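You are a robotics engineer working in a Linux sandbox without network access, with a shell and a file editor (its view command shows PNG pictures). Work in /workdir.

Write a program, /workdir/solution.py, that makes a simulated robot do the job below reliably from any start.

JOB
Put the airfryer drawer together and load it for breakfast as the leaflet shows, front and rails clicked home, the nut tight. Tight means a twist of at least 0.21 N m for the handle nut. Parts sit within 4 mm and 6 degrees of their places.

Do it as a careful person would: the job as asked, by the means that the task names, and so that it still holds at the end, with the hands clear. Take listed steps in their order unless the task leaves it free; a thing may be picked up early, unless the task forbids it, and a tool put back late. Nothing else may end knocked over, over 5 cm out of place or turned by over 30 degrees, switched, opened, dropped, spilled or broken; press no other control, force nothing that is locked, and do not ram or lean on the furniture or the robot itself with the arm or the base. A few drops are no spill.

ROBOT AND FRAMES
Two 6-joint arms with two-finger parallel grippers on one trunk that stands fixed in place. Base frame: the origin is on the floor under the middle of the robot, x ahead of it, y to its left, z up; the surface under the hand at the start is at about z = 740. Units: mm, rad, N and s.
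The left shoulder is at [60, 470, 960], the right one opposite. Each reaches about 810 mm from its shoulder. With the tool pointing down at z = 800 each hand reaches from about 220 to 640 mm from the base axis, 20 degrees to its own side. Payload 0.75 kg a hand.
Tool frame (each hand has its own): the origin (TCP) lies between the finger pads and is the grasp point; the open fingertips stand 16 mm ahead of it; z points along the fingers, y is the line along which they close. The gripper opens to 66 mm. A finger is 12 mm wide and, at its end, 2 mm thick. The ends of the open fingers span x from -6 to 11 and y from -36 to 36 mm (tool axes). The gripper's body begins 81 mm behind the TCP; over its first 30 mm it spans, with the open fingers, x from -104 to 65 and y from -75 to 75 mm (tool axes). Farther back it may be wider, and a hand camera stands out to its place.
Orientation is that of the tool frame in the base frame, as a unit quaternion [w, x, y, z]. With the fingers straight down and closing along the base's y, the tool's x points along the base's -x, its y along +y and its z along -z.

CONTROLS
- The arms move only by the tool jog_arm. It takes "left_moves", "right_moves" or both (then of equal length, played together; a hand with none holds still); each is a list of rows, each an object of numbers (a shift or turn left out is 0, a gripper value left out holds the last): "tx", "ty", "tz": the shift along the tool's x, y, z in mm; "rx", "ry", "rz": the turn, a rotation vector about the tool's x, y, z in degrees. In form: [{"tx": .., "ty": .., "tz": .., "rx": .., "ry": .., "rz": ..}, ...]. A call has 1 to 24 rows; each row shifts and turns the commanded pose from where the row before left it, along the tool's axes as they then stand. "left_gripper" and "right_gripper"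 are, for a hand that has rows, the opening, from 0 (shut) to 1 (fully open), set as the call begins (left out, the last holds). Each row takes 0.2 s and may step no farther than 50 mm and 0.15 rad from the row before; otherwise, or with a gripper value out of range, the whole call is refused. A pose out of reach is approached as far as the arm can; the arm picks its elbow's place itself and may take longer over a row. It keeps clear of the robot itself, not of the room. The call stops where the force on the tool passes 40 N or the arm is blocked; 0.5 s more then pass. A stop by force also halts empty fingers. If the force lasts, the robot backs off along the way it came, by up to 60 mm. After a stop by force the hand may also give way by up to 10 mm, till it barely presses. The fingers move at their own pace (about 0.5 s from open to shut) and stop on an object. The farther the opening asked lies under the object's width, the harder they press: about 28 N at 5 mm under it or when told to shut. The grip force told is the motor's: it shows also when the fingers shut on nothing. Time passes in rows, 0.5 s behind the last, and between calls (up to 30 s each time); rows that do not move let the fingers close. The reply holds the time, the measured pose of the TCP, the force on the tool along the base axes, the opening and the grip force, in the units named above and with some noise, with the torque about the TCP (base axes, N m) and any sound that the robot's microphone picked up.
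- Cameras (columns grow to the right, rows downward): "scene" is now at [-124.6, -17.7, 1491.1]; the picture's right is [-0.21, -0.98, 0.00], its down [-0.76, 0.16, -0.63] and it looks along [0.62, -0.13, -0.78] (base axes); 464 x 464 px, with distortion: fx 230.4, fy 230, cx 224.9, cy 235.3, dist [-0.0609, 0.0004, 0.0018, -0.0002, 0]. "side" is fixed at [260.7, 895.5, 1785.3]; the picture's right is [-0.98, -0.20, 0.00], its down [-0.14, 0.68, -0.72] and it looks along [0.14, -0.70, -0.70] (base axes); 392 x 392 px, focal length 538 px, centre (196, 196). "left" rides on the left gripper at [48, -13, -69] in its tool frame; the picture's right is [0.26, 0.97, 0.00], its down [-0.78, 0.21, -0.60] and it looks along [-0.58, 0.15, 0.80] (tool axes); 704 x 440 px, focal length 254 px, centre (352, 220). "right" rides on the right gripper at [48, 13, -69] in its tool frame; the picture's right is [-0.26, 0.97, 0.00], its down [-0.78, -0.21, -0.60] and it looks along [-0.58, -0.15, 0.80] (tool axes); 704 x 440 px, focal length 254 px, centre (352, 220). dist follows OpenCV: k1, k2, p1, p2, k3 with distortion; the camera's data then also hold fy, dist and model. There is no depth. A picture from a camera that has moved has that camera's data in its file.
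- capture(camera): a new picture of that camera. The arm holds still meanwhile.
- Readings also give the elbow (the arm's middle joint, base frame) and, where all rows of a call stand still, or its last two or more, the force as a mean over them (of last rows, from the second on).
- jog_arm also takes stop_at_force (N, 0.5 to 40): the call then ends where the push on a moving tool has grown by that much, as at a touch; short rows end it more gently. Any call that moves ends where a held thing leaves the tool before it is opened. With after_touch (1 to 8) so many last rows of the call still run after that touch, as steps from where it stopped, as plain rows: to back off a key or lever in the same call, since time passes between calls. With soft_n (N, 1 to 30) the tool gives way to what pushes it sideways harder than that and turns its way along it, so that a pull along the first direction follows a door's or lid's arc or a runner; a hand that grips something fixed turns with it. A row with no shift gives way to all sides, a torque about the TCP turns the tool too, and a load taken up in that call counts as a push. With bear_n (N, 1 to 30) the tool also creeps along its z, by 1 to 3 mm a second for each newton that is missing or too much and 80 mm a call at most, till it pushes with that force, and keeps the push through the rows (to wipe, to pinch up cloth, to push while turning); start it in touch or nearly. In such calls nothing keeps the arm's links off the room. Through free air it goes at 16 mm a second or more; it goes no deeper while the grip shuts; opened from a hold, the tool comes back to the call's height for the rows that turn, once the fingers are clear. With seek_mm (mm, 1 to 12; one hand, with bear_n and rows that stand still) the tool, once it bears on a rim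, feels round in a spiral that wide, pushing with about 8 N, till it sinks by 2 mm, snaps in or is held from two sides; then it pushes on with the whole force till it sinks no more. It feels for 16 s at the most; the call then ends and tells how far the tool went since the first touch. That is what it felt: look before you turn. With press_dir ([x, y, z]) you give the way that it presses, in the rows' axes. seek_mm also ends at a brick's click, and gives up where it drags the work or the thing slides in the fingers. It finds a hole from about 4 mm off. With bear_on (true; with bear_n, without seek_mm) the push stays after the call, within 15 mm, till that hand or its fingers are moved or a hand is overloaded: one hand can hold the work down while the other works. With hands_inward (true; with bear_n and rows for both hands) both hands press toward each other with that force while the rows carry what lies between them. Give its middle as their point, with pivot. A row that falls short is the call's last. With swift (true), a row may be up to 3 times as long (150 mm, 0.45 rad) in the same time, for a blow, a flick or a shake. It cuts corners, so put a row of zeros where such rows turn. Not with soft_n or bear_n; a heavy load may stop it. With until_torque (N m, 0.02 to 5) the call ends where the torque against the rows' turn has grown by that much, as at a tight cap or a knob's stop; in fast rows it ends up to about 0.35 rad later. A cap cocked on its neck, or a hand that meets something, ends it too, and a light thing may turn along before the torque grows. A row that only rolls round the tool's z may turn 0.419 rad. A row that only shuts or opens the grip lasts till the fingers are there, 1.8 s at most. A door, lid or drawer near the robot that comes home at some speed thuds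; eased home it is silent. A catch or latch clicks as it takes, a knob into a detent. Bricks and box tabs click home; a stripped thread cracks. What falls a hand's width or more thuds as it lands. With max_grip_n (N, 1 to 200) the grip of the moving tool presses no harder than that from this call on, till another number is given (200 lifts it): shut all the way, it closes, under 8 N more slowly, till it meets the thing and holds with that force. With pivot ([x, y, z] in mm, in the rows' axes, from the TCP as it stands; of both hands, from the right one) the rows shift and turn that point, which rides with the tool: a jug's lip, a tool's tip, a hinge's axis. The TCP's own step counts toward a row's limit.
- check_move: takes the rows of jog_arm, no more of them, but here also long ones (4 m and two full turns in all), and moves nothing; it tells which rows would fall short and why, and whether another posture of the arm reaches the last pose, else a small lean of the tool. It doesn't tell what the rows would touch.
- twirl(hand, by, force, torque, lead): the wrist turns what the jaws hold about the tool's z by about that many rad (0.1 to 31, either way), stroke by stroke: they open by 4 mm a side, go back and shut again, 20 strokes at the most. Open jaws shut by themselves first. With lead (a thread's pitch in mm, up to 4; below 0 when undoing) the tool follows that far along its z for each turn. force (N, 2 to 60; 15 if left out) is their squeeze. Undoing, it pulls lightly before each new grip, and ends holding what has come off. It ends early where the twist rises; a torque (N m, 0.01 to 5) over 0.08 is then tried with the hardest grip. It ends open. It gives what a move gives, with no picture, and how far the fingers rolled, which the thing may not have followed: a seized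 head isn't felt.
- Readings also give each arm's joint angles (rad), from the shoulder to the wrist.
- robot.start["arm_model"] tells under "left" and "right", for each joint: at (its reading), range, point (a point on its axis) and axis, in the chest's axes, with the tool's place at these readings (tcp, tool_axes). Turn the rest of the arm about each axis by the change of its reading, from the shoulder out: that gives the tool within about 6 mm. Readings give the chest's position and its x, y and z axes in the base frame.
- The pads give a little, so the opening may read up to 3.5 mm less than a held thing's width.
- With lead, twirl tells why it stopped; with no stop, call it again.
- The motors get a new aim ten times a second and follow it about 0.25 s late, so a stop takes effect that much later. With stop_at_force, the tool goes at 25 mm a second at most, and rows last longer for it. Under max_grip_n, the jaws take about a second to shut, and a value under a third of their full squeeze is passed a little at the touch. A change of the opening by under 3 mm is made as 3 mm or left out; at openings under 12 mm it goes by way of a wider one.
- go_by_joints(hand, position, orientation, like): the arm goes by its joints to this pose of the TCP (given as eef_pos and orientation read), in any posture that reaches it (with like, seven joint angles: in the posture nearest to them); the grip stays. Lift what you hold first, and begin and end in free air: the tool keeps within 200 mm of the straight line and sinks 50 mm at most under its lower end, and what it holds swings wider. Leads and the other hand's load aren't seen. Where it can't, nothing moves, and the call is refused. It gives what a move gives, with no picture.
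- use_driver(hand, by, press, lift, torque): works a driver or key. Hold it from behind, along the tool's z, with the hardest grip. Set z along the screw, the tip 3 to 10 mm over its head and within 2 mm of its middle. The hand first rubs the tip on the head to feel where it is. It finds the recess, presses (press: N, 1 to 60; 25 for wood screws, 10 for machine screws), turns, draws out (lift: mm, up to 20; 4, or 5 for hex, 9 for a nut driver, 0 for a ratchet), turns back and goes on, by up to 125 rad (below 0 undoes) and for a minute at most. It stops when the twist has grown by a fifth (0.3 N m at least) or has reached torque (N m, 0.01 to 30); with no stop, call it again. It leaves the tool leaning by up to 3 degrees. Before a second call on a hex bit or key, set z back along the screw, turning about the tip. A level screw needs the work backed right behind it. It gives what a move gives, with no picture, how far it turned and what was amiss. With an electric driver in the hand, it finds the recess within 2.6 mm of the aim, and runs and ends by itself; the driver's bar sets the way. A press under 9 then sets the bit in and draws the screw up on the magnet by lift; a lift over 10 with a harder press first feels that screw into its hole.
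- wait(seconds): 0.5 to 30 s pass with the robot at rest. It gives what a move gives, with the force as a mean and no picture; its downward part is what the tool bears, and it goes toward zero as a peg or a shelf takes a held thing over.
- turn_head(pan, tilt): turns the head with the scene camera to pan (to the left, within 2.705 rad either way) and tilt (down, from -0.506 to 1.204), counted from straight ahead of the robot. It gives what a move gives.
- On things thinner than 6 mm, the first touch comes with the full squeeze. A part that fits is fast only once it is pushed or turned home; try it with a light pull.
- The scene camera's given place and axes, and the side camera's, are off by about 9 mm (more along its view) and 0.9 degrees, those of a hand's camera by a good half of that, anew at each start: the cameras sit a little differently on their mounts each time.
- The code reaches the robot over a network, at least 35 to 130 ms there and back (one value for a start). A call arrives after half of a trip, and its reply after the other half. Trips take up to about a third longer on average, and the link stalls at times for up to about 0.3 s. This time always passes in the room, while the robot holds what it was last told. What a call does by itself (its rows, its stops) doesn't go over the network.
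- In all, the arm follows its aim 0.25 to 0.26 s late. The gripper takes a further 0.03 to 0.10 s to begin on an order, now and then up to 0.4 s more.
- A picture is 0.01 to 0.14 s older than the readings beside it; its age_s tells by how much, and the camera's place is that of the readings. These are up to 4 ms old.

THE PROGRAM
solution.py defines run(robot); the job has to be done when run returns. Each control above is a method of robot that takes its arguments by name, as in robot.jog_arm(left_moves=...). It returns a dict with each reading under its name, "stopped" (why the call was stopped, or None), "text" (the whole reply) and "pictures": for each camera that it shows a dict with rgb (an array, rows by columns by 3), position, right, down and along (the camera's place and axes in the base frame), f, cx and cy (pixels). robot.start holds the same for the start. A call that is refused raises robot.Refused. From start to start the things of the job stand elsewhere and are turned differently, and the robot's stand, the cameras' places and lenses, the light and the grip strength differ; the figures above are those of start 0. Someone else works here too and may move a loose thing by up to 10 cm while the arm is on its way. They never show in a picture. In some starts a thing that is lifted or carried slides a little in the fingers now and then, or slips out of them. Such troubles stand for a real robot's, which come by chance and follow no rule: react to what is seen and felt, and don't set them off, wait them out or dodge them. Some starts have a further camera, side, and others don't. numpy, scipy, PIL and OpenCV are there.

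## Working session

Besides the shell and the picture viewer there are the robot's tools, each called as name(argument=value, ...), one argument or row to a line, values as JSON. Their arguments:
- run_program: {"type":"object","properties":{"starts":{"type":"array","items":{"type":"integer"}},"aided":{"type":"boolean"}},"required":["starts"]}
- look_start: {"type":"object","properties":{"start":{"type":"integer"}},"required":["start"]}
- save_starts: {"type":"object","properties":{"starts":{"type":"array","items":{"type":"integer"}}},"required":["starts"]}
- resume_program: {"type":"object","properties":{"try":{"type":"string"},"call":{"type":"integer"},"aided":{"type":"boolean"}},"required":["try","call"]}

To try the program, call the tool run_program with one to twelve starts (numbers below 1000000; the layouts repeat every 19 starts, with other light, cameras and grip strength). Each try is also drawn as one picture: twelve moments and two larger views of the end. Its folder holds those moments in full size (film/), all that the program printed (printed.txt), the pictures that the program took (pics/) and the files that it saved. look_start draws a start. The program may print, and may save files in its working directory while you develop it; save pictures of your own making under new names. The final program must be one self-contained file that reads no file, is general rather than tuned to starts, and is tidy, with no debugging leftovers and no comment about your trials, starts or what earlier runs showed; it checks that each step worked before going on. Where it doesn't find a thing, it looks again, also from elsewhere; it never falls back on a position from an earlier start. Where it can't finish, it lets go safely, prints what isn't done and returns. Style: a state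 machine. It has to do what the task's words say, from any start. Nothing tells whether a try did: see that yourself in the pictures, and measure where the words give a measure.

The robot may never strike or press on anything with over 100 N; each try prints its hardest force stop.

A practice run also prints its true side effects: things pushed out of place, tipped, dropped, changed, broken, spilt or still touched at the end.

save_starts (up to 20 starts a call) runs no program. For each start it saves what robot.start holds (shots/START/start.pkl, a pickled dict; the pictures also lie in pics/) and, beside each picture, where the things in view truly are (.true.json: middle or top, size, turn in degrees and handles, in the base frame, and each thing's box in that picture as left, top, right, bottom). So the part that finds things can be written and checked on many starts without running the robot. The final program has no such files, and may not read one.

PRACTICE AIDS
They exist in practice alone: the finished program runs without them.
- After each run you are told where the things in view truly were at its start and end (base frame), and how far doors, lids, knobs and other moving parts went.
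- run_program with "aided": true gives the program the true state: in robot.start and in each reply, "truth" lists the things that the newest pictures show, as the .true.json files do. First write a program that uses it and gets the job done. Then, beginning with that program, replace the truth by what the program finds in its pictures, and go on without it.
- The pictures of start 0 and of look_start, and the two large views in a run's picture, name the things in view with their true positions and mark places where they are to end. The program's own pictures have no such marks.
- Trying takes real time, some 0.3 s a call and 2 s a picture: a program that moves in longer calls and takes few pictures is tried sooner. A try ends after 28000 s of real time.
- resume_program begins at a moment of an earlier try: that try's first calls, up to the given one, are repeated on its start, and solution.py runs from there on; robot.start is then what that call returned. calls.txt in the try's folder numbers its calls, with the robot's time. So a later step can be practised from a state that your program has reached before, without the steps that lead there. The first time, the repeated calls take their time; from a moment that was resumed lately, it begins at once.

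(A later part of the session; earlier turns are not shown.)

run_program(
  starts=[570,571,575,576,577,578,579,580,581,582,583,594],
  aided=true,
)

```text
start 570: the program ran to its end; ended at 1960 s after 1178 calls; force stops 0; side effects: none; picture: runs/075_start570/film.png
truly, at the start (base frame, mm): fryer pan middle [495.0, -111.0, 789.0], turned -90.0 degrees; drawer handle middle [365.0, -280.0, 757.0], turned -90.0 degrees; crisper plate middle [535.0, 117.0, 773.0], turned -19.0 degrees; teal egg mould middle [280.0, 211.0, 768.0], turned -127.0 degrees; orange egg mould middle [352.0, 76.0, 768.0], turned -170.0 degrees; orange egg mould middle [360.0, 167.0, 768.0], turned 88.0 degrees; teal egg mould middle [411.0, 311.0, 768.0], turned 70.0 degrees; sausage spit middle [436.0, -404.0, 763.0], turned -90.0 degrees; sausage spit middle [436.0, -444.0, 763.0], turned -90.0 degrees; sausage spit middle [436.0, -484.0, 763.0], turned -90.0 degrees; sausage spit middle [436.0, -524.0, 763.0], turned -90.0 degrees; drawer front middle [500.0, -304.0, 790.0], turned -90.0 degrees; handle nut middle [308.0, -280.0, 755.0], turned -90.0 degrees; notched rail middle [365.0, -100.0, 761.0], turned -90.0 degrees; notched rail middle [322.0, -116.0, 753.0], turned 82.0 degrees; white kitchen board middle [440.0, -120.0, 755.0], turned -90.0 degrees
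truly, at the end (base frame, mm): fryer pan middle [413.0, -73.0, 789.0], turned -46.0 degrees; drawer handle middle [522.0, -186.0, 812.0], turned -48.0 degrees; crisper plate middle [406.0, -65.0, 777.0], turned -46.0 degrees; teal egg mould middle [401.0, -8.0, 772.0], turned -160.0 degrees; orange egg mould middle [349.0, -58.0, 772.0], turned 162.0 degrees; orange egg mould middle [463.0, -73.0, 772.0], turned -4.0 degrees; teal egg mould middle [412.0, -123.0, 772.0], turned -20.0 degrees; sausage spit middle [416.0, -82.0, 832.0], turned -46.0 degrees; sausage spit middle [360.0, -24.0, 832.0], turned -46.0 degrees; sausage spit middle [388.0, -53.0, 832.0], turned -46.0 degrees; sausage spit middle [443.0, -112.0, 832.0], turned -46.0 degrees; drawer front middle [489.0, -152.0, 800.0], turned -46.0 degrees; handle nut middle [498.0, -161.0, 829.0], turned 132.0 degrees; notched rail middle [462.0, -10.0, 827.0], turned -46.0 degrees; notched rail middle [349.0, -120.0, 827.0], turned 134.0 degrees; orange t-shirt middle [634.0, 554.0, 775.0], its own corners (two of the hem, then the upper outer ends) [[693.0, 579.0, 741.0], [643.0, 532.0, 741.0], [528.0, 565.0, 741.0], [609.0, 593.0, 741.0]], the middle of its top edge [618.0, 575.0, 817.0], 17% lying open
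[633] fetch: the left hand was stopped in lifting: stopped in row 9 (left hand): the held thing 
[634] recover: the plate has left the fingers
[1112] fit_in: the right hand was stopped on its way: stopped in row 5 (right hand): the held thi
[1113] recover: the spit has left the fingers
[1177] The drawer is put together and loaded.
JUDGE 14/14 seen, worst 1.9 
calls 1178 clock 1960 real 1812 cpu 238 troubles 4

start 571: the program ran to its end; ended at 1929 s after 1246 calls; force stops 0; side effects: none; picture: runs/075_start571/film.png
truly, at the start (base frame, mm): fryer pan middle [545.0, -61.0, 789.0], turned -90.0 degrees; drawer handle middle [415.0, -230.0, 757.0], turned -90.0 degrees; crisper plate middle [559.0, 236.0, 773.0], turned 88.0 degrees; teal egg mould middle [330.0, 223.0, 768.0], turned 18.0 degrees; orange egg mould middle [330.0, 355.0, 768.0], turned 148.0 degrees; orange egg mould middle [406.0, 274.0, 768.0], turned -96.0 degrees; teal egg mould middle [504.0, 491.0, 760.0], turned 124.0 degrees; sausage spit middle [486.0, -354.0, 763.0], turned -90.0 degrees; sausage spit middle [486.0, -394.0, 763.0], turned -90.0 degrees; sausage spit middle [486.0, -434.0, 763.0], turned -90.0 degrees; sausage spit middle [486.0, -474.0, 763.0], turned -90.0 degrees; drawer front middle [550.0, -254.0, 790.0], turned -90.0 degrees; handle nut middle [371.0, -212.0, 755.0], turned -100.0 degrees; notched rail middle [415.0, -50.0, 761.0], turned -90.0 degrees; notched rail middle [363.0, -50.0, 761.0], turned -90.0 degrees; white kitchen board middle [490.0, -70.0, 755.0], turned -90.0 degrees
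truly, at the end (base frame, mm): fryer pan middle [427.0, -24.0, 789.0], turned -65.0 degrees; drawer handle middle [492.0, -166.0, 812.0], turned -68.0 degrees; crisper plate middle [424.0, -14.0, 777.0], turned 115.0 degrees; teal egg mould middle [437.0, 42.0, 772.0], turned -48.0 degrees; orange egg mould middle [475.0, -40.0, 772.0], turned 29.0 degrees; orange egg mould middle [372.0, 11.0, 772.0], turned -117.0 degrees; teal egg mould middle [410.0, -70.0, 772.0], turned 106.0 degrees; sausage spit middle [392.0, 39.0, 832.0], turned -65.0 degrees; sausage spit middle [427.0, -33.0, 832.0], turned -65.0 degrees; sausage spit middle [410.0, 3.0, 832.0], turned -65.0 degrees; sausage spit middle [444.0, -69.0, 832.0], turned -65.0 degrees; drawer front middle [473.0, -123.0, 800.0], turned -65.0 degrees; handle nut middle [479.0, -134.0, 829.0], turned -96.0 degrees; notched rail middle [493.0, 20.0, 827.0], turned 115.0 degrees; notched rail middle [351.0, -47.0, 827.0], turned -65.0 degrees
[202] fetch: the handle is no longer before the fingers
[936] push_home: the rail did not click home
[1245] The drawer is put together and loaded.
JUDGE 14/14 seen, worst 2.0 
calls 1246 clock 1929 real 1748 cpu 205 troubles 2

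start 575: the program ran to its end; ended at 1687 s after 1024 calls; force stops 0; side effects: none; picture: runs/075_start575/film.png
truly, at the start (base frame, mm): fryer pan middle [538.0, -15.0, 789.0], turned 178.0 degrees; drawer handle middle [437.0, -258.0, 757.0], turned -4.0 degrees; crisper plate middle [570.0, 361.0, 769.0], turned -29.0 degrees; teal egg mould middle [466.0, 156.0, 768.0], turned -66.0 degrees; orange egg mould middle [325.0, 323.0, 768.0], turned 121.0 degrees; orange egg mould middle [401.0, 306.0, 768.0], turned -91.0 degrees; teal egg mould middle [402.0, 386.0, 768.0], turned -91.0 degrees; sausage spit middle [476.0, -304.0, 763.0], turned -91.0 degrees; sausage spit middle [475.0, -344.0, 763.0], turned -91.0 degrees; sausage spit middle [475.0, -384.0, 763.0], turned -91.0 degrees; sausage spit middle [474.0, -424.0, 763.0], turned -91.0 degrees; drawer front middle [541.0, -204.0, 790.0], turned -91.0 degrees; handle nut middle [330.0, -175.0, 755.0], turned 89.0 degrees; notched rail middle [408.0, 1.0, 761.0], turned -91.0 degrees; notched rail middle [343.0, 5.0, 753.0], turned -90.0 degrees; white kitchen board middle [482.0, -20.0, 755.0], turned -91.0 degrees
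truly, at the end (base frame, mm): fryer pan middle [412.0, -36.0, 789.0], turned -166.0 degrees; drawer handle middle [260.0, -73.0, 812.0], turned -169.0 degrees; crisper plate middle [424.0, -34.0, 777.0], turned -166.0 degrees; teal egg mould middle [476.0, -58.0, 772.0], turned -121.0 degrees; orange egg mould middle [459.0, 12.0, 772.0], turned 30.0 degrees; orange egg mould middle [389.0, -80.0, 772.0], turned -58.0 degrees; teal egg mould middle [371.0, -10.0, 772.0], turned -122.0 degrees; sausage spit middle [365.0, -43.0, 832.0], turned -166.0 degrees; sausage spit middle [481.0, -14.0, 832.0], turned -166.0 degrees; sausage spit middle [403.0, -33.0, 832.0], turned -166.0 degrees; sausage spit middle [442.0, -23.0, 832.0], turned -166.0 degrees; drawer front middle [306.0, -62.0, 800.0], turned -166.0 degrees; handle nut middle [294.0, -65.0, 829.0], turned 9.0 degrees; notched rail middle [404.0, 43.0, 827.0], turned 14.0 degrees; notched rail middle [442.0, -109.0, 827.0], turned -166.0 degrees
[1023] The drawer is put together and loaded.
JUDGE 14/14 seen, worst 1.3 
calls 1024 clock 1686 real 1537 cpu 183 troubles 0

start 576: the program ran to its end; ended at 2017 s after 1176 calls; force stops 0; side effects: none; picture: runs/075_start576/film.png
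truly, at the start (base frame, mm): fryer pan middle [558.0, -153.0, 789.0], turned -86.0 degrees; drawer handle middle [404.0, -287.0, 757.0], turned -89.0 degrees; crisper plate middle [584.0, 121.0, 773.0], turned 152.0 degrees; teal egg mould middle [393.0, 85.0, 768.0], turned -9.0 degrees; orange egg mould middle [326.0, 31.0, 768.0], turned -97.0 degrees; orange egg mould middle [459.0, 333.0, 766.0], turned -20.0 degrees; teal egg mould middle [520.0, 368.0, 760.0], turned -153.0 degrees; sausage spit middle [477.0, -410.0, 763.0], turned -89.0 degrees; sausage spit middle [478.0, -450.0, 763.0], turned -89.0 degrees; sausage spit middle [478.0, -490.0, 763.0], turned -89.0 degrees; sausage spit middle [479.0, -530.0, 763.0], turned -89.0 degrees; drawer front middle [539.0, -309.0, 790.0], turned -89.0 degrees; handle nut middle [355.0, -296.0, 755.0], turned 78.0 degrees; notched rail middle [401.0, -107.0, 761.0], turned -89.0 degrees; notched rail middle [349.0, -108.0, 761.0], turned -89.0 degrees; white kitchen board middle [476.0, -126.0, 755.0], turned -89.0 degrees
truly, at the end (base frame, mm): fryer pan middle [428.0, -48.0, 789.0], turned -56.0 degrees; drawer handle middle [515.0, -178.0, 812.0], turned -58.0 degrees; crisper plate middle [422.0, -37.0, 777.0], turned 124.0 degrees; teal egg mould middle [427.0, 20.0, 772.0], turned 10.0 degrees; orange egg mould middle [477.0, -55.0, 772.0], turned -94.0 degrees; orange egg mould middle [367.0, -20.0, 772.0], turned -171.0 degrees; teal egg mould middle [417.0, -95.0, 772.0], turned -136.0 degrees; sausage spit middle [385.0, 10.0, 832.0], turned -56.0 degrees; sausage spit middle [430.0, -56.0, 832.0], turned -56.0 degrees; sausage spit middle [407.0, -23.0, 832.0], turned -56.0 degrees; sausage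 spit middle [452.0, -90.0, 832.0], turned -56.0 degrees; drawer front middle [489.0, -138.0, 800.0], turned -56.0 degrees; handle nut middle [496.0, -148.0, 829.0], turned -47.0 degrees; notched rail middle [486.0, 6.0, 827.0], turned -56.0 degrees; notched rail middle [356.0, -82.0, 827.0], turned -56.0 degrees
[1175] The drawer is put together and loaded.
JUDGE 14/14 seen, worst 1.8 
calls 1176 clock 2017 real 1791 cpu 198 troubles 0

start 577: the program ran to its end; ended at 2204 s after 1373 calls; force stops 0; side effects: none; picture: runs/075_start577/film.png
truly, at the start (base frame, mm): fryer pan middle [590.0, -210.0, 789.0], turned -163.0 degrees; drawer handle middle [415.0, -330.0, 757.0], turned -90.0 degrees; crisper plate middle [623.0, 112.0, 769.0], turned -105.0 degrees; teal egg mould middle [386.0, 294.0, 765.0], turned -38.0 degrees; orange egg mould middle [315.0, 60.0, 766.0], turned 121.0 degrees; orange egg mould middle [485.0, 295.0, 765.0], turned -70.0 degrees; teal egg mould middle [407.0, 151.0, 768.0], turned -33.0 degrees; sausage spit middle [486.0, -454.0, 763.0], turned -90.0 degrees; sausage spit middle [486.0, -494.0, 763.0], turned -90.0 degrees; sausage spit middle [486.0, -534.0, 763.0], turned -90.0 degrees; sausage spit middle [486.0, -574.0, 763.0], turned -90.0 degrees; drawer front middle [550.0, -354.0, 790.0], turned -90.0 degrees; handle nut middle [358.0, -330.0, 755.0], turned -90.0 degrees; notched rail middle [403.0, -139.0, 753.0], turned 87.0 degrees; notched rail middle [363.0, -150.0, 761.0], turned -90.0 degrees; white kitchen board middle [490.0, -170.0, 755.0], turned -90.0 degrees
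truly, at the end (base frame, mm): fryer pan middle [415.0, -42.0, 789.0], turned -88.0 degrees; drawer handle middle [419.0, -199.0, 812.0], turned -92.0 degrees; crisper plate middle [416.0, -30.0, 777.0], turned -88.0 degrees; teal egg mould middle [381.0, -77.0, 772.0], turned 160.0 degrees; orange egg mould middle [378.0, 13.0, 772.0], turned 68.0 degrees; orange egg mould middle [453.0, -75.0, 772.0], turned 160.0 degrees; teal egg mould middle [450.0, 16.0, 772.0], turned -61.0 degrees; sausage spit middle [410.0, -11.0, 832.0], turned -88.0 degrees; sausage spit middle [411.0, -51.0, 832.0], turned -88.0 degrees; sausage spit middle [409.0, 28.0, 832.0], turned -88.0 degrees; sausage spit middle [413.0, -91.0, 832.0], turned -88.0 degrees; drawer front middle [419.0, -152.0, 800.0], turned -88.0 degrees; handle nut middle [419.0, -164.0, 829.0], turned -63.0 degrees; notched rail middle [493.0, -28.0, 827.0], turned -88.0 degrees; notched rail middle [336.0, -33.0, 827.0], turned 92.0 degrees
[303] drag: the pan is no longer before the fingers
[1131] fetch: the right hand was stopped in lifting: stopped in row 7 (right hand): the held thin
[1132] recover: the spit has left the fingers
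[1372] The drawer is put together and loaded.
JUDGE 14/14 seen, worst 1.6 
calls 1373 clock 2204 real 1922 cpu 242 troubles 3

start 578: the program ran to its end; ended at 1860 s after 1094 calls; force stops 0; side effects: none; picture: runs/075_start578/film.png
truly, at the start (base frame, mm): fryer pan middle [610.0, 56.0, 789.0], turned -102.0 degrees; drawer handle middle [351.0, -220.0, 757.0], turned 176.0 degrees; crisper plate middle [572.0, 382.0, 773.0], turned 82.0 degrees; teal egg mould middle [327.0, 328.0, 768.0], turned 30.0 degrees; orange egg mould middle [365.0, 179.0, 768.0], turned 87.0 degrees; orange egg mould middle [405.0, 341.0, 768.0], turned -91.0 degrees; teal egg mould middle [428.0, 534.0, 760.0], turned -120.0 degrees; sausage spit middle [474.0, -270.0, 763.0], turned -91.0 degrees; sausage spit middle [473.0, -310.0, 763.0], turned -91.0 degrees; sausage spit middle [472.0, -350.0, 763.0], turned -91.0 degrees; sausage spit middle [472.0, -390.0, 763.0], turned -91.0 degrees; drawer front middle [540.0, -170.0, 790.0], turned -91.0 degrees; handle nut middle [349.0, -143.0, 755.0], turned -91.0 degrees; notched rail middle [409.0, 36.0, 761.0], turned -91.0 degrees; notched rail middle [357.0, 37.0, 761.0], turned -91.0 degrees; white kitchen board middle [484.0, 15.0, 755.0], turned -91.0 degrees
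truly, at the end (base frame, mm): fryer pan middle [415.0, -17.0, 789.0], turned -178.0 degrees; drawer handle middle [259.0, -22.0, 812.0], turned 179.0 degrees; crisper plate middle [427.0, -18.0, 777.0], turned 3.0 degrees; teal egg mould middle [474.0, -51.0, 772.0], turned -102.0 degrees; orange egg mould middle [471.0, 20.0, 772.0], turned 57.0 degrees; orange egg mould middle [384.0, -56.0, 772.0], turned 87.0 degrees; teal egg mould middle [381.0, 17.0, 772.0], turned 166.0 degrees; sausage spit middle [367.0, -13.0, 832.0], turned -178.0 degrees; sausage spit middle [487.0, -10.0, 832.0], turned -178.0 degrees; sausage spit middle [407.0, -14.0, 832.0], turned -178.0 degrees; sausage spit middle [447.0, -10.0, 832.0], turned -178.0 degrees; drawer front middle [305.0, -21.0, 800.0], turned -178.0 degrees; handle nut middle [293.0, -22.0, 829.0], turned 155.0 degrees; notched rail middle [429.0, -95.0, 827.0], turned -178.0 degrees; notched rail middle [423.0, 62.0, 827.0], turned 2.0 degrees
[1033] fetch: the right hand was stopped in lifting: stopped in row 9 (right hand): the held thin
[1034] recover: the spit has left the fingers
[1093] The drawer is put together and loaded.
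JUDGE 14/14 seen, worst 2.3 
calls 1094 clock 1860 real 1690 cpu 200 troubles 2

start 579: the program ran to its end; ended at 1887 s after 1174 calls; force stops 0; side effects: none; picture: runs/075_start579/film.png
truly, at the start (base frame, mm): fryer pan middle [614.0, -111.0, 789.0], turned 108.0 degrees; drawer handle middle [348.0, -358.0, 757.0], turned -1.0 degrees; crisper plate middle [639.0, 199.0, 769.0], turned -99.0 degrees; teal egg mould middle [441.0, 40.0, 768.0], turned 4.0 degrees; orange egg mould middle [332.0, 278.0, 768.0], turned 92.0 degrees; orange egg mould middle [503.0, 308.0, 768.0], turned 113.0 degrees; teal egg mould middle [431.0, 299.0, 768.0], turned 75.0 degrees; sausage spit middle [486.0, -405.0, 763.0], turned -90.0 degrees; sausage spit middle [486.0, -445.0, 763.0], turned -90.0 degrees; sausage spit middle [486.0, -485.0, 763.0], turned -90.0 degrees; sausage spit middle [486.0, -525.0, 763.0], turned -90.0 degrees; drawer front middle [550.0, -304.0, 790.0], turned -90.0 degrees; handle nut middle [358.0, -280.0, 755.0], turned -90.0 degrees; notched rail middle [415.0, -100.0, 761.0], turned -90.0 degrees; notched rail middle [365.0, -82.0, 753.0], turned 76.0 degrees; white kitchen board middle [490.0, -120.0, 755.0], turned -90.0 degrees
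truly, at the end (base frame, mm): fryer pan middle [424.0, -22.0, 789.0], turned -75.0 degrees; drawer handle middle [463.0, -174.0, 812.0], turned -79.0 degrees; crisper plate middle [423.0, -12.0, 777.0], turned -75.0 degrees; teal egg mould middle [446.0, 41.0, 772.0], turned -58.0 degrees; orange egg mould middle [376.0, 23.0, 772.0], turned 91.0 degrees; orange egg mould middle [469.0, -46.0, 772.0], turned -3.0 degrees; teal egg mould middle [400.0, -65.0, 772.0], turned 74.0 degrees; sausage spit middle [412.0, 7.0, 832.0], turned -75.0 degrees; sausage spit middle [400.0, 46.0, 832.0], turned -75.0 degrees; sausage spit middle [422.0, -32.0, 832.0], turned -75.0 degrees; sausage spit middle [432.0, -70.0, 832.0], turned -75.0 degrees; drawer front middle [452.0, -128.0, 800.0], turned -75.0 degrees; handle nut middle [455.0, -140.0, 829.0], turned -53.0 degrees; notched rail middle [345.0, -31.0, 827.0], turned -75.0 degrees; notched rail middle [497.0, 9.0, 827.0], turned 105.0 degrees
[1173] The drawer is put together and loaded.
JUDGE 14/14 seen, worst 2.5 
calls 1174 clock 1887 real 1748 cpu 211 troubles 0

start 580: the program ran to its end; ended at 2067 s after 1269 calls; force stops 0; side effects: none; picture: runs/075_start580/film.png
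truly, at the start (base frame, mm): fryer pan middle [545.0, -69.0, 789.0], turned 60.0 degrees; drawer handle middle [265.0, -385.0, 754.0], turned 91.0 degrees; crisper plate middle [534.0, 286.0, 773.0], turned -49.0 degrees; teal egg mould middle [277.0, 139.0, 768.0], turned 36.0 degrees; orange egg mould middle [404.0, 125.0, 768.0], turned 133.0 degrees; orange egg mould middle [355.0, 255.0, 768.0], turned -90.0 degrees; teal egg mould middle [354.0, 377.0, 768.0], turned 105.0 degrees; sausage spit middle [436.0, -355.0, 763.0], turned -90.0 degrees; sausage spit middle [436.0, -395.0, 763.0], turned -90.0 degrees; sausage spit middle [436.0, -435.0, 763.0], turned -90.0 degrees; sausage spit middle [436.0, -475.0, 763.0], turned -90.0 degrees; drawer front middle [500.0, -254.0, 790.0], turned -90.0 degrees; handle nut middle [294.0, -215.0, 755.0], turned -100.0 degrees; notched rail middle [365.0, -50.0, 761.0], turned -90.0 degrees; notched rail middle [313.0, -50.0, 761.0], turned -90.0 degrees; white kitchen board middle [440.0, -70.0, 755.0], turned -90.0 degrees
truly, at the end (base frame, mm): fryer pan middle [390.0, -48.0, 789.0], turned -36.0 degrees; drawer handle middle [516.0, -140.0, 812.0], turned -38.0 degrees; crisper plate middle [382.0, -42.0, 777.0], turned -36.0 degrees; teal egg mould middle [367.0, 14.0, 772.0], turned 41.0 degrees; orange egg mould middle [324.0, -44.0, 772.0], turned 111.0 degrees; orange egg mould middle [439.0, -39.0, 772.0], turned -168.0 degrees; teal egg mould middle [397.0, -97.0, 772.0], turned 171.0 degrees; sausage spit middle [362.0, -31.0, 832.0], turned -36.0 degrees; sausage spit middle [393.0, -57.0, 832.0], turned -36.0 degrees; sausage spit middle [329.0, -9.0, 832.0], turned -37.0 degrees; sausage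 spit middle [426.0, -79.0, 832.0], turned -36.0 degrees; drawer front middle [478.0, -112.0, 800.0], turned -36.0 degrees; handle nut middle [488.0, -120.0, 829.0], turned 173.0 degrees; notched rail middle [427.0, 22.0, 827.0], turned -36.0 degrees; notched rail middle [334.0, -104.0, 827.0], turned -36.0 degrees
[242] check: the front does not sit in its place
[246] fetch: the front is not where it was
[1268] The drawer is put together and loaded.
JUDGE 14/14 seen, worst 2.1 
calls 1269 clock 2067 real 1866 cpu 227 troubles 2

start 581: the program ran to its end; ended at 2020 s after 1238 calls; force stops 0; side effects: none; picture: runs/075_start581/film.png
truly, at the start (base frame, mm): fryer pan middle [579.0, -33.0, 789.0], turned 72.0 degrees; drawer handle middle [410.0, -162.0, 757.0], turned -77.0 degrees; crisper plate middle [605.0, 207.0, 769.0], turned -7.0 degrees; teal egg mould middle [315.0, 184.0, 766.0], turned -6.0 degrees; orange egg mould middle [313.0, 411.0, 765.0], turned -103.0 degrees; orange egg mould middle [491.0, 523.0, 760.0], turned -116.0 degrees; teal egg mould middle [439.0, 396.0, 768.0], turned -94.0 degrees; sausage spit middle [486.0, -305.0, 763.0], turned -90.0 degrees; sausage spit middle [486.0, -345.0, 763.0], turned -90.0 degrees; sausage spit middle [486.0, -385.0, 763.0], turned -90.0 degrees; sausage spit middle [486.0, -425.0, 763.0], turned -90.0 degrees; drawer front middle [550.0, -204.0, 790.0], turned -90.0 degrees; handle nut middle [358.0, -180.0, 755.0], turned -90.0 degrees; notched rail middle [433.0, 11.0, 753.0], turned 97.0 degrees; notched rail middle [363.0, 0.0, 761.0], turned -90.0 degrees; white kitchen board middle [490.0, -20.0, 755.0], turned -90.0 degrees
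truly, at the end (base frame, mm): fryer pan middle [413.0, 0.0, 789.0], turned 172.0 degrees; drawer handle middle [259.0, 24.0, 812.0], turned 168.0 degrees; crisper plate middle [425.0, -2.0, 777.0], turned -8.0 degrees; teal egg mould middle [465.0, -44.0, 772.0], turned 105.0 degrees; orange egg mould middle [376.0, -30.0, 772.0], turned -33.0 degrees; orange egg mould middle [475.0, 28.0, 772.0], turned 146.0 degrees; teal egg mould middle [386.0, 41.0, 772.0], turned -177.0 degrees; sausage spit middle [446.0, 0.0, 832.0], turned 172.0 degrees; sausage spit middle [485.0, -5.0, 832.0], turned 171.0 degrees; sausage spit middle [406.0, 6.0, 832.0], turned 172.0 degrees; sausage spit middle [366.0, 12.0, 832.0], turned 171.0 degrees; drawer front middle [305.0, 16.0, 800.0], turned 172.0 degrees; handle nut middle [293.0, 18.0, 828.0], turned 176.0 degrees; notched rail middle [413.0, -79.0, 827.0], turned -8.0 degrees; notched rail middle [436.0, 76.0, 827.0], turned -8.0 degrees
[811] check: the orange mould does not sit in its place
[1069] insert: the spit does not come into line with its seat
[1237] The drawer is put together and loaded.
JUDGE 14/14 seen, worst 2.6 
calls 1238 clock 2020 real 1814 cpu 225 troubles 2

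start 582: the program ran to its end; ended at 1832 s after 1088 calls; force stops 0; side effects: none; picture: runs/075_start582/film.png
truly, at the start (base frame, mm): fryer pan middle [541.0, 19.0, 789.0], turned -177.0 degrees; drawer handle middle [370.0, -171.0, 757.0], turned -91.0 degrees; crisper plate middle [554.0, 221.0, 769.0], turned -9.0 degrees; teal egg mould middle [328.0, 142.0, 768.0], turned 63.0 degrees; orange egg mould middle [301.0, 223.0, 768.0], turned -25.0 degrees; orange egg mould middle [495.0, 402.0, 768.0], turned 163.0 degrees; teal egg mould middle [356.0, 320.0, 768.0], turned 120.0 degrees; sausage spit middle [440.0, -297.0, 763.0], turned -91.0 degrees; sausage spit middle [439.0, -337.0, 763.0], turned -91.0 degrees; sausage spit middle [439.0, -377.0, 763.0], turned -91.0 degrees; sausage spit middle [438.0, -417.0, 763.0], turned -91.0 degrees; drawer front middle [504.0, -197.0, 790.0], turned -91.0 degrees; handle nut middle [313.0, -171.0, 755.0], turned -91.0 degrees; notched rail middle [371.0, 9.0, 761.0], turned -91.0 degrees; notched rail middle [319.0, 9.0, 761.0], turned -91.0 degrees; white kitchen board middle [446.0, -12.0, 755.0], turned -91.0 degrees
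truly, at the end (base frame, mm): fryer pan middle [390.0, -1.0, 789.0], turned -178.0 degrees; drawer handle middle [234.0, -6.0, 812.0], turned 179.0 degrees; crisper plate middle [403.0, -2.0, 777.0], turned 2.0 degrees; teal egg mould middle [449.0, -37.0, 772.0], turned 109.0 degrees; orange egg mould middle [359.0, -40.0, 772.0], turned 54.0 degrees; orange egg mould middle [447.0, 35.0, 772.0], turned 103.0 degrees; teal egg mould middle [357.0, 32.0, 772.0], turned 90.0 degrees; sausage spit middle [422.0, 4.0, 832.0], turned -178.0 degrees; sausage spit middle [342.0, 3.0, 832.0], turned -178.0 degrees; sausage spit middle [382.0, 3.0, 832.0], turned -178.0 degrees; sausage spit middle [461.0, 5.0, 832.0], turned -178.0 degrees; drawer front middle [280.0, -5.0, 800.0], turned -178.0 degrees; handle nut middle [268.0, -5.0, 829.0], turned -154.0 degrees; notched rail middle [404.0, -80.0, 827.0], turned -178.0 degrees; notched rail middle [399.0, 77.0, 827.0], turned 2.0 degrees
[1087] The drawer is put together and loaded.
JUDGE 14/14 seen, worst 2.7 
calls 1088 clock 1832 real 1665 cpu 188 troubles 0

start 583: the program ran to its end; ended at 2349 s after 1396 calls; force stops 0; side effects: none; picture: runs/075_start583/film.png
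truly, at the start (base frame, mm): fryer pan middle [600.0, -137.0, 789.0], turned 168.0 degrees; drawer handle middle [415.0, -280.0, 757.0], turned -90.0 degrees; crisper plate middle [630.0, 116.0, 769.0], turned -106.0 degrees; teal egg mould middle [336.0, 220.0, 768.0], turned 70.0 degrees; orange egg mould middle [408.0, 70.0, 768.0], turned 82.0 degrees; orange egg mould middle [407.0, 349.0, 764.0], turned -180.0 degrees; teal egg mould middle [483.0, 289.0, 768.0], turned -96.0 degrees; sausage spit middle [486.0, -405.0, 763.0], turned -90.0 degrees; sausage spit middle [486.0, -445.0, 763.0], turned -90.0 degrees; sausage spit middle [486.0, -485.0, 763.0], turned -90.0 degrees; sausage spit middle [486.0, -525.0, 763.0], turned -90.0 degrees; drawer front middle [550.0, -304.0, 790.0], turned -90.0 degrees; handle nut middle [366.0, -261.0, 755.0], turned 171.0 degrees; notched rail middle [415.0, -100.0, 761.0], turned -90.0 degrees; notched rail middle [363.0, -100.0, 761.0], turned -90.0 degrees; white kitchen board middle [490.0, -120.0, 755.0], turned -90.0 degrees
truly, at the end (base frame, mm): fryer pan middle [432.0, -39.0, 789.0], turned -66.0 degrees; drawer handle middle [495.0, -182.0, 812.0], turned -68.0 degrees; crisper plate middle [428.0, -29.0, 777.0], turned 114.0 degrees; teal egg mould middle [443.0, 26.0, 772.0], turned 10.0 degrees; orange egg mould middle [377.0, -3.0, 772.0], turned -136.0 degrees; orange egg mould middle [479.0, -56.0, 772.0], turned 53.0 degrees; teal egg mould middle [413.0, -85.0, 772.0], turned -72.0 degrees; sausage spit middle [399.0, 25.0, 832.0], turned -66.0 degrees; sausage spit middle [415.0, -11.0, 832.0], turned -66.0 degrees; sausage spit middle [431.0, -48.0, 832.0], turned -66.0 degrees; sausage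 spit middle [448.0, -84.0, 832.0], turned -66.0 degrees; drawer front middle [476.0, -139.0, 800.0], turned -66.0 degrees; handle nut middle [481.0, -150.0, 829.0], turned -171.0 degrees; notched rail middle [499.0, 4.0, 827.0], turned -66.0 degrees; notched rail middle [356.0, -60.0, 827.0], turned -66.0 degrees
[930] insert: the teal mould does not come into line with its seat
[980] check: the teal mould does not sit in its place
[1143] push_home: the rail did not click home
[1395] The drawer is put together and loaded.
JUDGE 14/14 seen, worst 1.7 
calls 1396 clock 2349 real 2070 cpu 304 troubles 3

start 594: the program ran to its end; ended at 2076 s after 1166 calls; force stops 0; side effects: none; picture: runs/075_start594/film.png
truly, at the start (base frame, mm): fryer pan middle [538.0, -15.0, 789.0], turned 178.0 degrees; drawer handle middle [437.0, -258.0, 757.0], turned -4.0 degrees; crisper plate middle [570.0, 361.0, 769.0], turned -29.0 degrees; teal egg mould middle [466.0, 156.0, 768.0], turned -66.0 degrees; orange egg mould middle [325.0, 323.0, 768.0], turned 121.0 degrees; orange egg mould middle [401.0, 306.0, 768.0], turned -91.0 degrees; teal egg mould middle [402.0, 386.0, 768.0], turned -91.0 degrees; sausage spit middle [476.0, -304.0, 763.0], turned -91.0 degrees; sausage spit middle [475.0, -344.0, 763.0], turned -91.0 degrees; sausage spit middle [475.0, -384.0, 763.0], turned -91.0 degrees; sausage spit middle [474.0, -424.0, 763.0], turned -91.0 degrees; drawer front middle [541.0, -204.0, 790.0], turned -91.0 degrees; handle nut middle [330.0, -175.0, 755.0], turned 89.0 degrees; notched rail middle [408.0, 1.0, 761.0], turned -91.0 degrees; notched rail middle [343.0, 5.0, 753.0], turned -90.0 degrees; white kitchen board middle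 [482.0, -20.0, 755.0], turned -91.0 degrees
truly, at the end (base frame, mm): fryer pan middle [411.0, -12.0, 789.0], turned 161.0 degrees; drawer handle middle [264.0, 41.0, 812.0], turned 157.0 degrees; crisper plate middle [424.0, -16.0, 777.0], turned -20.0 degrees; teal egg mould middle [454.0, -65.0, 772.0], turned 4.0 degrees; orange egg mould middle [479.0, 3.0, 772.0], turned -2.0 degrees; orange egg mould middle [370.0, -35.0, 772.0], turned -49.0 degrees; teal egg mould middle [394.0, 33.0, 772.0], turned -127.0 degrees; sausage spit middle [443.0, -18.0, 832.0], turned 161.0 degrees; sausage spit middle [406.0, -4.0, 832.0], turned 160.0 degrees; sausage spit middle [367.0, 9.0, 832.0], turned 160.0 degrees; sausage spit middle [480.0, -32.0, 832.0], turned 161.0 degrees; drawer front middle [308.0, 25.0, 800.0], turned 161.0 degrees; handle nut middle [297.0, 29.0, 829.0], turned -14.0 degrees; notched rail middle [448.0, 59.0, 827.0], turned -19.0 degrees; notched rail middle [396.0, -90.0, 827.0], turned -19.0 degrees
[914] fetch: the rail has slid in the fingers
[1165] The drawer is put together and loaded.
JUDGE 14/14 seen, worst 3.0 mould[-3  0  0]y0t0 mould[-3 -1  0]y0t0
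calls 1166 clock 2076 real 1876 cpu 235 troubles 1
```

```bash
cd /workdir/dev; diff -r /workdir/src /tmp/src_075 && echo same; cat build.py; python3 build.py; python3 lint.py | head -5; wc /workdir/solution.py; grep -n "t_log\|open(\|pickle\|truth\|TODO\|debug" /workdir/solution.py | head
```

```text
same
"""python3 dev/build.py [test]  -> solution.py (with dev/t_<test>.py appended)"""
import sys,glob
def source(): return '\n\n'.join(open(f).read() for f in sorted(glob.glob('/workdir/src/*.py')))
if __name__=='__main__':
    s=source()
    if sys.argv[1:]: s=s.replace('except Exception as trouble','except Trouble as trouble')
    for a in sys.argv[1:]: s+='\n\n'+open(f'/workdir/dev/t_{a}.py').read()
    open('/workdir/solution.py','w').write(s);compile(s,'s','exec');print(s.count('\n'),'lines')
3126 lines
unused def run
attrs never read set()
longest [135, 135, 137, 140, 141]
['# Straight edges of a finger as its camera sees them: two ends, and the way from the dark side to the light one.', "# Colours by their brightness and the logarithms of red over green and green over blue, all beside the board's white.", '    # room', '    # pictures', '    # looking', '    # going about', '    # holding', '    # turning the nut', '    # finding the parts', '    # choosing the next step', '    # taking a part to its place', '    # the nut', '    # the end, and trouble']
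[]
  3126  19281 155380 /workdir/solution.py
```

```bash
cd /workdir; cp solution.py /tmp/final_076.py; grep -n -i "trial\|earlier run\|start [0-9]\|run [0-9]\|seen in\|tried\|practice\|aided\|print(" solution.py | cut -c1-200 | head -60; head -50 solution.py
```

```text
1218:    """Fits edges that may be far off, all by the same motion: many such motions are tried first."""
2641:            print(f'{self.state.__name__}: {trouble}')
3119:        print('Not done: ' + ', '.join(left) if left else 'The drawer is put together and loaded.')
import contextlib
import heapq
import itertools

import cv2
import numpy as np
from scipy.spatial import ConvexHull
from scipy.spatial.transform import Rotation

DEG = np.pi / 180
EX, EY, UP = np.eye(3)


# ---------------------------------------------------------------- poses

def rot(v):
    """Rotation matrix of a rotation vector."""
    return cv2.Rodrigues(np.asarray(v, float))[0]


def rotvec(R):
    """Rotation vector of a rotation matrix."""
    v = np.array([R[2, 1] - R[1, 2], R[0, 2] - R[2, 0], R[1, 0] - R[0, 1]]) / 2
    s, c = np.linalg.norm(v), (np.trace(R) - 1) / 2
    if s < 1e-5 and c < 0:
        return cv2.Rodrigues(np.ascontiguousarray(R))[0].ravel()
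    return v * (np.arctan2(s, c) / s) if s > 1e-12 else v


def rx(a):
    c, s = np.cos(a), np.sin(a)
    return np.array([[1, 0, 0], [0, c, -s], [0, s, c]])


def ry(a):
    c, s = np.cos(a), np.sin(a)
    return np.array([[c, 0, s], [0, 1, 0], [-s, 0, c]])


def rz(a):
    c, s = np.cos(a), np.sin(a)
    return np.array([[c, -s, 0], [s, c, 0], [0, 0, 1]])


def pose(p=(0, 0, 0), R=np.eye(3)):
    T = np.eye(4)
    T[:3, :3], T[:3, 3] = R, p
    return T
```

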